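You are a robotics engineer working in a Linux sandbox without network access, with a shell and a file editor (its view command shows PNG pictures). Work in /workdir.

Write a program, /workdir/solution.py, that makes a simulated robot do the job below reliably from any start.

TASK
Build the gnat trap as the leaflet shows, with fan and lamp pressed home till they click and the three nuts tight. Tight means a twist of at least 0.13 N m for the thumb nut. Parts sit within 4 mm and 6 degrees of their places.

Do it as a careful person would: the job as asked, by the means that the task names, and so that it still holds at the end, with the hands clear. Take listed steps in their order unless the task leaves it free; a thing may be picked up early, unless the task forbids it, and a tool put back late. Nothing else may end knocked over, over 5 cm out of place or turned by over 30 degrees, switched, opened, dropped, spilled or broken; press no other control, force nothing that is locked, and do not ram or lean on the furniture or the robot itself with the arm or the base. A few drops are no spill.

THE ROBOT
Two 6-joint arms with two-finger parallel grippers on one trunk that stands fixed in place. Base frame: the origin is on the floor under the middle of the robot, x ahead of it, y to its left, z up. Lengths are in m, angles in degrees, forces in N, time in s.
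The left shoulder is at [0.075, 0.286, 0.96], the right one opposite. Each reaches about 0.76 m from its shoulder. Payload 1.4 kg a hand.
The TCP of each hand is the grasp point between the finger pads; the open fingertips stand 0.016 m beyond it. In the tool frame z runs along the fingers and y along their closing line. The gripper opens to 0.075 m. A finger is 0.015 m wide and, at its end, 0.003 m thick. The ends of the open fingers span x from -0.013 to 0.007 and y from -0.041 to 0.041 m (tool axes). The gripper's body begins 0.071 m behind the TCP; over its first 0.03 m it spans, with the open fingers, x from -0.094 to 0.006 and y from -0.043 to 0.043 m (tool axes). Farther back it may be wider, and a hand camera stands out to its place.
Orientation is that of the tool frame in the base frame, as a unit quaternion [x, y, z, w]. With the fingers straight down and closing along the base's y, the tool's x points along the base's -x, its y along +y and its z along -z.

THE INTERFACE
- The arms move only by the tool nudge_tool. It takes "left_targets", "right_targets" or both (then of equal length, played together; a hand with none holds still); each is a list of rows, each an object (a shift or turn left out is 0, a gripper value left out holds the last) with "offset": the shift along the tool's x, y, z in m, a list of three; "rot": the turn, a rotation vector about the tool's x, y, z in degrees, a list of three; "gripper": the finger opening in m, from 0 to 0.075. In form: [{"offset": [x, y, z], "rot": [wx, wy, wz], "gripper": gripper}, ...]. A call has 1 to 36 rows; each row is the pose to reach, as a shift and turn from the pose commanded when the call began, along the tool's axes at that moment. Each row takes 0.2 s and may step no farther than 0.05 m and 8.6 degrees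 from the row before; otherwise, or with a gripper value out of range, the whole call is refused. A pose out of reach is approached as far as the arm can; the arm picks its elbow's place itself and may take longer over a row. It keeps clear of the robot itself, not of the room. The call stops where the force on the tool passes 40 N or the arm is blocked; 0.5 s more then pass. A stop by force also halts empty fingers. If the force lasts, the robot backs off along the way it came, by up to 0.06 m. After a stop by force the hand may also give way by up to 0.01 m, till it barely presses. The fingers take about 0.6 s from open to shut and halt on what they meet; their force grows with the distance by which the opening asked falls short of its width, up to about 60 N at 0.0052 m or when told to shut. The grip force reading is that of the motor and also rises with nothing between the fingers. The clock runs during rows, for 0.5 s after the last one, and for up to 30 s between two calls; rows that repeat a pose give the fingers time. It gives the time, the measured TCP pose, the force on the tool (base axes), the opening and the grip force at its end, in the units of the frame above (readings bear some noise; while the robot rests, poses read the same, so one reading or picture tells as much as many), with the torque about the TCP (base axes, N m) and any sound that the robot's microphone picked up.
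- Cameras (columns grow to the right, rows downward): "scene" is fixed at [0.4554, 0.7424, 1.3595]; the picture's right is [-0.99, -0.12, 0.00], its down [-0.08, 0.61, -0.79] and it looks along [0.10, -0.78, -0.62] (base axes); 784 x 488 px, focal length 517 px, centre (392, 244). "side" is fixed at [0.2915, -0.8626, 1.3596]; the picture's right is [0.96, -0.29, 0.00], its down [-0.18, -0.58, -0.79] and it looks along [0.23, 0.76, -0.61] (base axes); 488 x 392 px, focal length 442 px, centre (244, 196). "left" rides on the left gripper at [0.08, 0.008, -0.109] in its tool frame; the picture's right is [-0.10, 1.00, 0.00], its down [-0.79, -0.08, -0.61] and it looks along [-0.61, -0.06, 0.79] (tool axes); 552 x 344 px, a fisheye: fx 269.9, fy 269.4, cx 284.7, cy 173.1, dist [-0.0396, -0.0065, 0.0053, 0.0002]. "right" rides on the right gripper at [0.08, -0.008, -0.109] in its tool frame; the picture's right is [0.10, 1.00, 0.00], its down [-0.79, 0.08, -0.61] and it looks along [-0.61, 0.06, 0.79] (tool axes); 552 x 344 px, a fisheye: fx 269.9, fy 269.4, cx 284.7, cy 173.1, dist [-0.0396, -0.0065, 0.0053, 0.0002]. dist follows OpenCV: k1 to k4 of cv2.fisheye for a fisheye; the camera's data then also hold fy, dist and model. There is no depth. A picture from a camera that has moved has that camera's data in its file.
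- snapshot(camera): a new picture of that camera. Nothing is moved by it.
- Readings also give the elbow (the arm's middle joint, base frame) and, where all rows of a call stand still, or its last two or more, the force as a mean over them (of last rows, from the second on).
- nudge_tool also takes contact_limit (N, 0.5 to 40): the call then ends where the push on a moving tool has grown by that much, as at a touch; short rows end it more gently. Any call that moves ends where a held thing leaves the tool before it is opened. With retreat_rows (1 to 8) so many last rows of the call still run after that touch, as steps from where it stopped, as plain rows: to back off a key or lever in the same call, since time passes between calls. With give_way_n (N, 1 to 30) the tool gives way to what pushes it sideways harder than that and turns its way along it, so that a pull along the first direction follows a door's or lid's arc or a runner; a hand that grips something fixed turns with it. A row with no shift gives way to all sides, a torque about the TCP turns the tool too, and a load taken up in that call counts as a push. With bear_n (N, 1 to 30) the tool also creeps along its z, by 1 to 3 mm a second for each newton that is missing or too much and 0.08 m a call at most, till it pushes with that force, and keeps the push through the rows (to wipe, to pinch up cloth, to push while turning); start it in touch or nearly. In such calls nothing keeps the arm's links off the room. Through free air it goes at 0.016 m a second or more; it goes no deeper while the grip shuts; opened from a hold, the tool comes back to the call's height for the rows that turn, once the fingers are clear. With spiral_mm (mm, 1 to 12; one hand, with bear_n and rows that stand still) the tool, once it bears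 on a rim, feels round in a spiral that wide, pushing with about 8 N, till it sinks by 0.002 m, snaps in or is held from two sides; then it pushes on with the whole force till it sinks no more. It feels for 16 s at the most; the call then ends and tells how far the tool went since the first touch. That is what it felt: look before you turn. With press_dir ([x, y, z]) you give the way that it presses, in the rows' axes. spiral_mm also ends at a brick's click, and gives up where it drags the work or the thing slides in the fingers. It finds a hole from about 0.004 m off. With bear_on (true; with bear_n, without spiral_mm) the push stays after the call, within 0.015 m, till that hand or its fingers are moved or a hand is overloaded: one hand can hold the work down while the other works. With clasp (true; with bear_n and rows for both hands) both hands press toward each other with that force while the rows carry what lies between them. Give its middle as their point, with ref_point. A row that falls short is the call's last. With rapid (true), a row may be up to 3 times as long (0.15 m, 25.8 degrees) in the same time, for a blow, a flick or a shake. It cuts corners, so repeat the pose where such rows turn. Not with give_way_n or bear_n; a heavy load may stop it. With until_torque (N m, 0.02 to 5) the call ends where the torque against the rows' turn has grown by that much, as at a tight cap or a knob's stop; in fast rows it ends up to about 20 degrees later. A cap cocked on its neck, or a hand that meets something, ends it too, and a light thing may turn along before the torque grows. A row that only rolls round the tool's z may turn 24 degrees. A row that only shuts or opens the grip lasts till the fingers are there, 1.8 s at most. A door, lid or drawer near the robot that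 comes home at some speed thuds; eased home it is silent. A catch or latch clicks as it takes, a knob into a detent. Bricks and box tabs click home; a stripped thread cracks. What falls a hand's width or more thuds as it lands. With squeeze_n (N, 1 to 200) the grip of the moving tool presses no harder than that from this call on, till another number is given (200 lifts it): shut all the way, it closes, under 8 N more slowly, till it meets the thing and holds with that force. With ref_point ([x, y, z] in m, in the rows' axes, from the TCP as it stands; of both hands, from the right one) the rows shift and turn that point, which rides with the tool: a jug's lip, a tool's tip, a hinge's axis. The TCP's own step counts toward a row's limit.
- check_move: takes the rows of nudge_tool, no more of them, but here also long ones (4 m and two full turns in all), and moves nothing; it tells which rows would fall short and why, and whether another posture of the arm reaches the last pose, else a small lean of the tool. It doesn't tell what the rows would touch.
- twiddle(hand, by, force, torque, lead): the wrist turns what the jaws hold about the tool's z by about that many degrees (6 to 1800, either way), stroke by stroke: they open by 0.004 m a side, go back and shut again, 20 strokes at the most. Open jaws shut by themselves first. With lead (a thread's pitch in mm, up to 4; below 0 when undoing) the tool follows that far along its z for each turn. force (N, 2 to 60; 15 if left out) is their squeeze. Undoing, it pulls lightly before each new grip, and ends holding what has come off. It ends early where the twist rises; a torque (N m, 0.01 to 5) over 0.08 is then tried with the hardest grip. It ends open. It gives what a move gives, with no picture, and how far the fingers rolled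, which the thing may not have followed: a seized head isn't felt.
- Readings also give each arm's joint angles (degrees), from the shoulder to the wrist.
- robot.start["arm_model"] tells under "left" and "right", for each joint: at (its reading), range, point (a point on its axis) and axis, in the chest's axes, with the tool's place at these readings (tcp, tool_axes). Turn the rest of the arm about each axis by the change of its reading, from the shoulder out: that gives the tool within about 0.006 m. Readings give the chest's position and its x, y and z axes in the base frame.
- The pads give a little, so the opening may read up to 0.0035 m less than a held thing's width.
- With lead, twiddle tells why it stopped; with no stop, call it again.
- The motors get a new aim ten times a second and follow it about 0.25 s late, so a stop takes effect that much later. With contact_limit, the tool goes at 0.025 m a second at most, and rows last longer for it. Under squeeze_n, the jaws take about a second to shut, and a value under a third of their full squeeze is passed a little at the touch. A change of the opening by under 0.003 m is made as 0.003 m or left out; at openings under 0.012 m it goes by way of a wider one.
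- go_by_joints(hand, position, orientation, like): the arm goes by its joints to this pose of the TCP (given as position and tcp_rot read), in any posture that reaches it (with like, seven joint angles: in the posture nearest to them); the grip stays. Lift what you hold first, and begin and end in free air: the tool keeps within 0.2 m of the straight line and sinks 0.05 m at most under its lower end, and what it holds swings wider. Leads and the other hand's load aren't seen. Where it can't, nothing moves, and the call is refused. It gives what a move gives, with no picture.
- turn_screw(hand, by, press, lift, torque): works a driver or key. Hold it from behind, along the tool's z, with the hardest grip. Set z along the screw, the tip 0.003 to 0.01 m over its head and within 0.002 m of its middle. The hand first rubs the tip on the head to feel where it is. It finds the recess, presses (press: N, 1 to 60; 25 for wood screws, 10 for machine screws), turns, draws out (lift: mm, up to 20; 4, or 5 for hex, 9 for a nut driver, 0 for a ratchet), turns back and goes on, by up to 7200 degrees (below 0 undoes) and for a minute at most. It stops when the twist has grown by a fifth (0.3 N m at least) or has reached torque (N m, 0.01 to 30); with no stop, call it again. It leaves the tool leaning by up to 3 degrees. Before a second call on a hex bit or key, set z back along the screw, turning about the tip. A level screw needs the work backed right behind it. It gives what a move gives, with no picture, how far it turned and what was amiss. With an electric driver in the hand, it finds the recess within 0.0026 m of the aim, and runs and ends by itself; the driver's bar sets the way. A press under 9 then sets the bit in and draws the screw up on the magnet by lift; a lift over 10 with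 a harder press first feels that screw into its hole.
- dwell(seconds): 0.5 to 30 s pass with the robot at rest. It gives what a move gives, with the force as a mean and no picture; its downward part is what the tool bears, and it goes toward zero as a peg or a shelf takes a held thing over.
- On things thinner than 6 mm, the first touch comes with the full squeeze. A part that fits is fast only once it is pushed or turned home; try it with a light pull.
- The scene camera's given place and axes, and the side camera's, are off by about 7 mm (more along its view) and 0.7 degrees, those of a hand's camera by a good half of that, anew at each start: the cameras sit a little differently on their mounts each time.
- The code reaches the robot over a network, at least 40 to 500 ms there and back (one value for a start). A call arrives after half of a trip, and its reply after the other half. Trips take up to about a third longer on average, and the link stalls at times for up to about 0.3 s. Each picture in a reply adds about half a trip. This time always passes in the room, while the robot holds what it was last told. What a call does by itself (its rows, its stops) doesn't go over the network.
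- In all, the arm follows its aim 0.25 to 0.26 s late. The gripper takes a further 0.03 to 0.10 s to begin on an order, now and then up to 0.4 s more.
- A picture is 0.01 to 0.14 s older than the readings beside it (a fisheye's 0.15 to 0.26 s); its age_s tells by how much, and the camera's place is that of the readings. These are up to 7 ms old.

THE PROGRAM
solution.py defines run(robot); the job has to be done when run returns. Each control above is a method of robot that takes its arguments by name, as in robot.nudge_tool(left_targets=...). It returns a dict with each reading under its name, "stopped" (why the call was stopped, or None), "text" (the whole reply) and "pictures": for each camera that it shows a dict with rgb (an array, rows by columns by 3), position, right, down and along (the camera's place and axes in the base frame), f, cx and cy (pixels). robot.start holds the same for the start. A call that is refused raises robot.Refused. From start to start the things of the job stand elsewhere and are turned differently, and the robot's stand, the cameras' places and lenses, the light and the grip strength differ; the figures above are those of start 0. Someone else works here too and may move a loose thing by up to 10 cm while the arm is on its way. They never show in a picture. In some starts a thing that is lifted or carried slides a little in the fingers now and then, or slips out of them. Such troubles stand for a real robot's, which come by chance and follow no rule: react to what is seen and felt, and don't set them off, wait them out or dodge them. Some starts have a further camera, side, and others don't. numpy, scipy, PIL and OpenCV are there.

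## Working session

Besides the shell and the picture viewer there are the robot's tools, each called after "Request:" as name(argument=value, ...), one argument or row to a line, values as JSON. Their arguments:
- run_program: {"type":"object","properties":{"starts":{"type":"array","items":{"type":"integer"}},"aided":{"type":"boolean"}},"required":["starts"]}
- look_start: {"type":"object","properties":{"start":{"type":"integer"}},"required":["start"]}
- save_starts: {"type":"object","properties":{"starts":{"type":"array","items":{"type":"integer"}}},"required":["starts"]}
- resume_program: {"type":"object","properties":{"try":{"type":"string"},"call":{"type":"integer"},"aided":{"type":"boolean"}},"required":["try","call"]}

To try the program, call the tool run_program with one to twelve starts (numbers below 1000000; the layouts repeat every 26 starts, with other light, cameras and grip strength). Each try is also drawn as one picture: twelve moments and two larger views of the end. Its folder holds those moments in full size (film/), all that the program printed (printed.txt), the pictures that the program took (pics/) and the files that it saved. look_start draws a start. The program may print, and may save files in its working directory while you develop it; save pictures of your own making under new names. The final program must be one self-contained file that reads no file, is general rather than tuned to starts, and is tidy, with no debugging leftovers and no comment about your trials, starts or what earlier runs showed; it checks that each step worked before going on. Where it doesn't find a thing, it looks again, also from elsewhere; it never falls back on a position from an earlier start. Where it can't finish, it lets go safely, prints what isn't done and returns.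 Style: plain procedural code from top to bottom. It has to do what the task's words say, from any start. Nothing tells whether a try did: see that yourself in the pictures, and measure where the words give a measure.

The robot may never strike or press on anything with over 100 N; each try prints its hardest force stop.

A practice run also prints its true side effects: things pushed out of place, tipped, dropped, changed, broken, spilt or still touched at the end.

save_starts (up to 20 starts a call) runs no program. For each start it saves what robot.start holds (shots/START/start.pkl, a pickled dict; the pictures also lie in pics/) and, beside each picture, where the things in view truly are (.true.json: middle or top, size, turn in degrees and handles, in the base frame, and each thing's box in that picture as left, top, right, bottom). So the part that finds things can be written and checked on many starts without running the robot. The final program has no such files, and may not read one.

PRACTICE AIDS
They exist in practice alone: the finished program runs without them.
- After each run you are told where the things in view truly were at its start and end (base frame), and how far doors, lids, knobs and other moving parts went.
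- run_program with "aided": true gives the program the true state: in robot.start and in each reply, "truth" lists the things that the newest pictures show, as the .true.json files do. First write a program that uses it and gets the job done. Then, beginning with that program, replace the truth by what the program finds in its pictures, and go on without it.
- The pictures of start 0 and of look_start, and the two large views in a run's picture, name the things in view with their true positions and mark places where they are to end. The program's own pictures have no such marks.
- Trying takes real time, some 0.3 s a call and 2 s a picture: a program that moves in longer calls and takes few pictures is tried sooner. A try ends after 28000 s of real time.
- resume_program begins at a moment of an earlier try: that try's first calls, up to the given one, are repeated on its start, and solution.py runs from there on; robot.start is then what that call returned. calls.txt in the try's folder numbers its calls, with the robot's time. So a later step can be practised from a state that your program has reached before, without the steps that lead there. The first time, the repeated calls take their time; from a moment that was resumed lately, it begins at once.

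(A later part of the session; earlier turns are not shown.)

View /workdir/tmp/a.png

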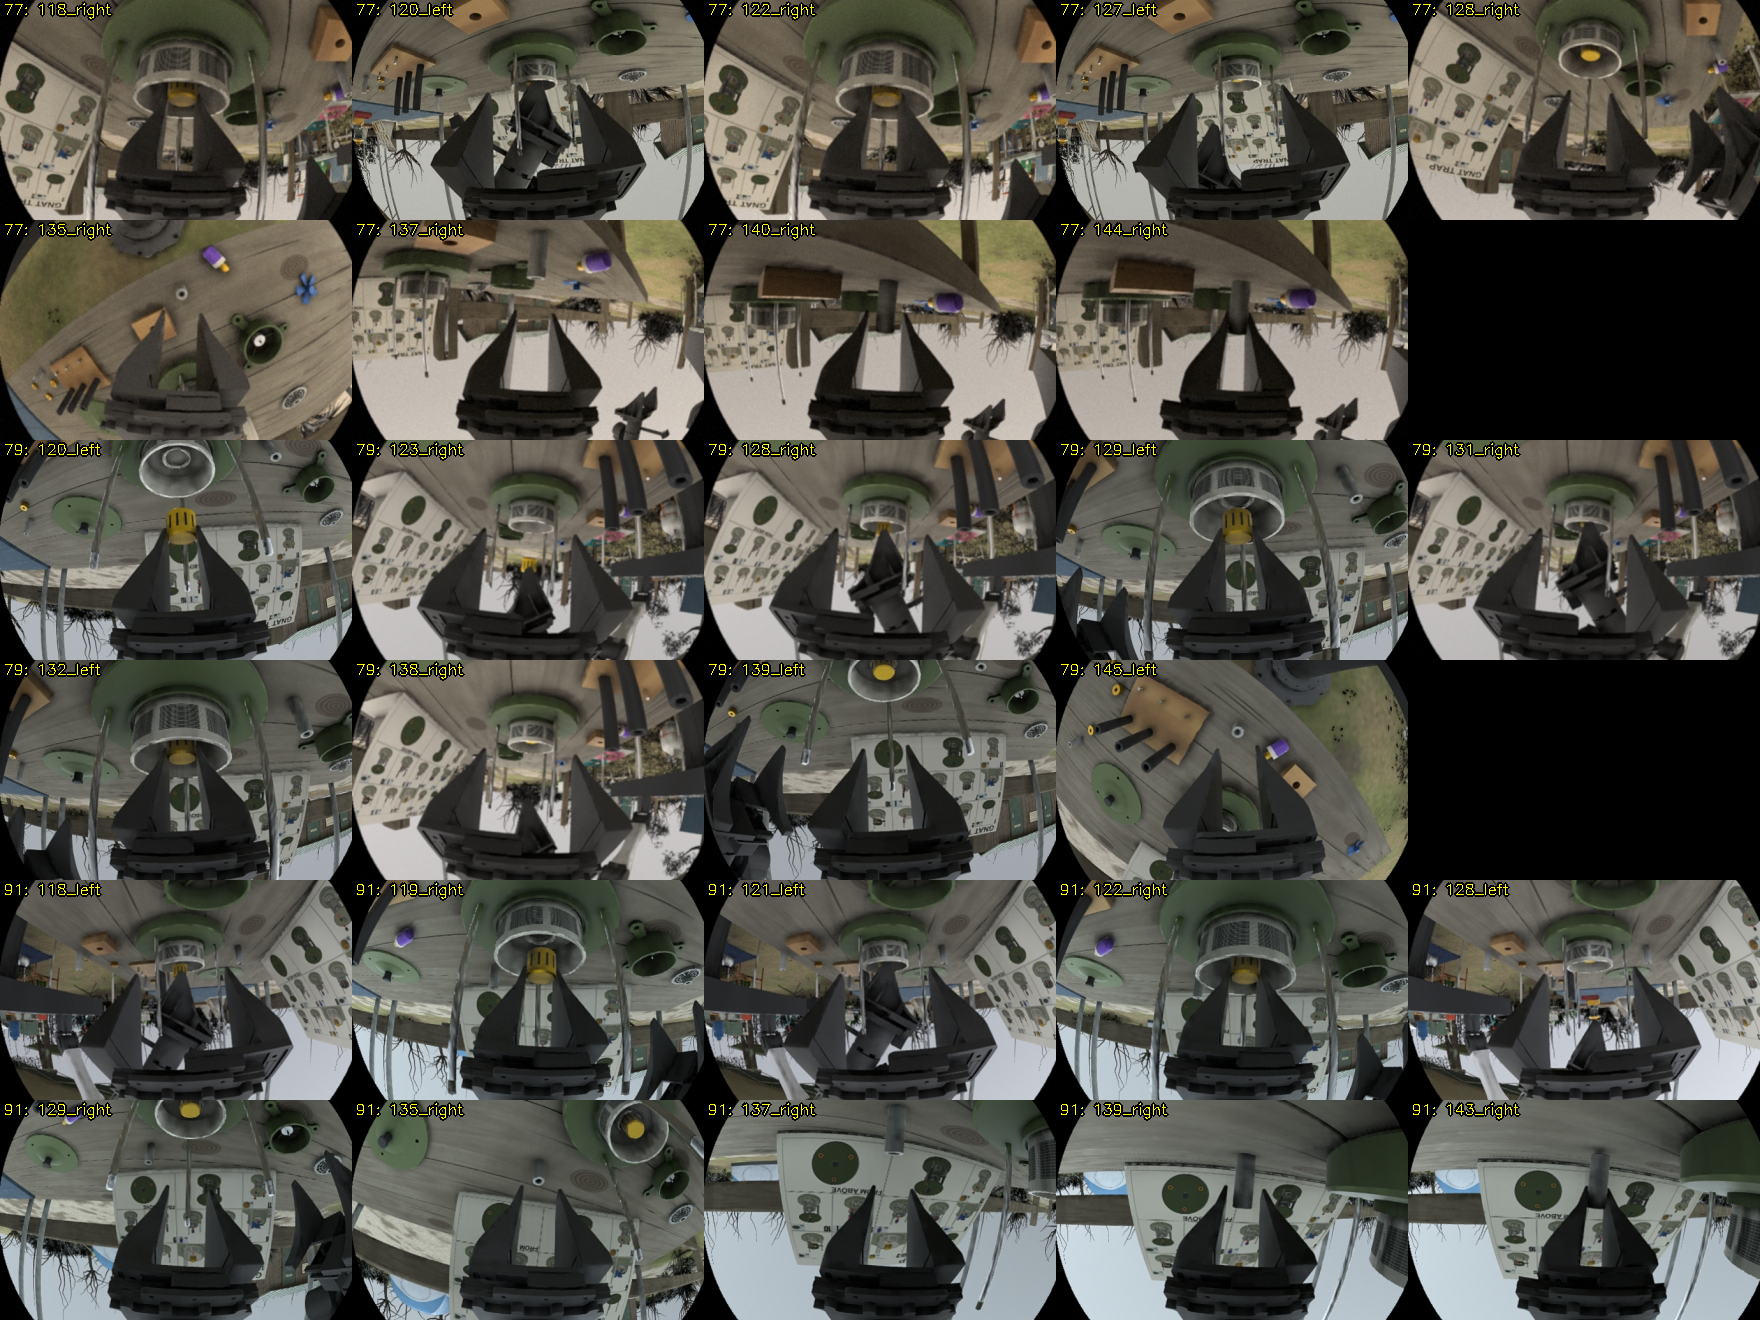

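```bash
cd /workdir; for d in runs/048_start*; do cmp -s solution.py $d/solution.py && echo -n "same " || echo -n "DIFF "; echo "$d: $(tail -1 $d/printed.txt)"; done; sed -n 1,22p solution.py; grep -nE "open\(|truth|pickle|imread|imwrite|np\.load|np\.save|TODO|debug" solution.py; grep -n "print(" solution.py; python3 -m py_compile solution.py && echo compiles; grep -h Trouble runs/048_start*/printed.txt
```

```text
same runs/048_start70: Not done: the lamp, the lamp's click, a long spacer, a long spacer, a long spacer, the roof, a nut, a nut, a nut
same runs/048_start75: The gnat trap is built.
same runs/048_start76: The gnat trap is built.
same runs/048_start77: The gnat trap is built.
same runs/048_start78: The gnat trap is built.
same runs/048_start79: The gnat trap is built.
same runs/048_start80: The gnat trap is built.
same runs/048_start81: The gnat trap is built.
same runs/048_start82: The gnat trap is built.
same runs/048_start87: The gnat trap is built.
same runs/048_start90: The gnat trap is built.
same runs/048_start91: The gnat trap is built.
"""Builds the gnat trap as its leaflet shows.

Lengths are in mm and angles in degrees. The world frame is the robot's base frame with z
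counted from the table top; a pose is a 4 x 4 matrix.
"""
import copy
import itertools
import math
import re
from collections import Counter

import cv2
import numpy as np
from numpy.linalg import inv, norm
from scipy.spatial import ConvexHull
from scipy.spatial.distance import cdist
from scipy.spatial.transform import Rotation

# ------------------------------------------------------------------------------- geometry

X, Y, Z = range(3)

1917:        print(f'Nut {rod + 1} is tight: it took a twist of {peak:.2f} N m.')
1978:            print(f'Trouble with {STEPS[done][0]}: {trouble}.')
1986:        print('Not done:', ', '.join(step[0] for step in STEPS[done:]))
1988:        print('The gnat trap is built.')
compiles
Trouble with the lamp: the fingers missed the lamp.
Trouble with the lamp: no hand can reach the lamp.
Trouble with the lamp: the fingers missed the lamp.
Trouble with the lamp: no hand can reach the lamp.
Trouble with the lamp: no hand can reach the lamp.
Trouble with the lamp: no hand can reach the lamp.
Trouble with the cup: the fingers missed the cup.
Trouble with the lure: the lure is not where it was.
Trouble with the grid: the fingers missed the grid.
Trouble with the duct: the fingers missed the duct.
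Trouble with a nut: a part slipped out of the fingers.
Trouble with the lamp: a part slipped out of the fingers.
Trouble with the duct: a part slipped out of the fingers.
```

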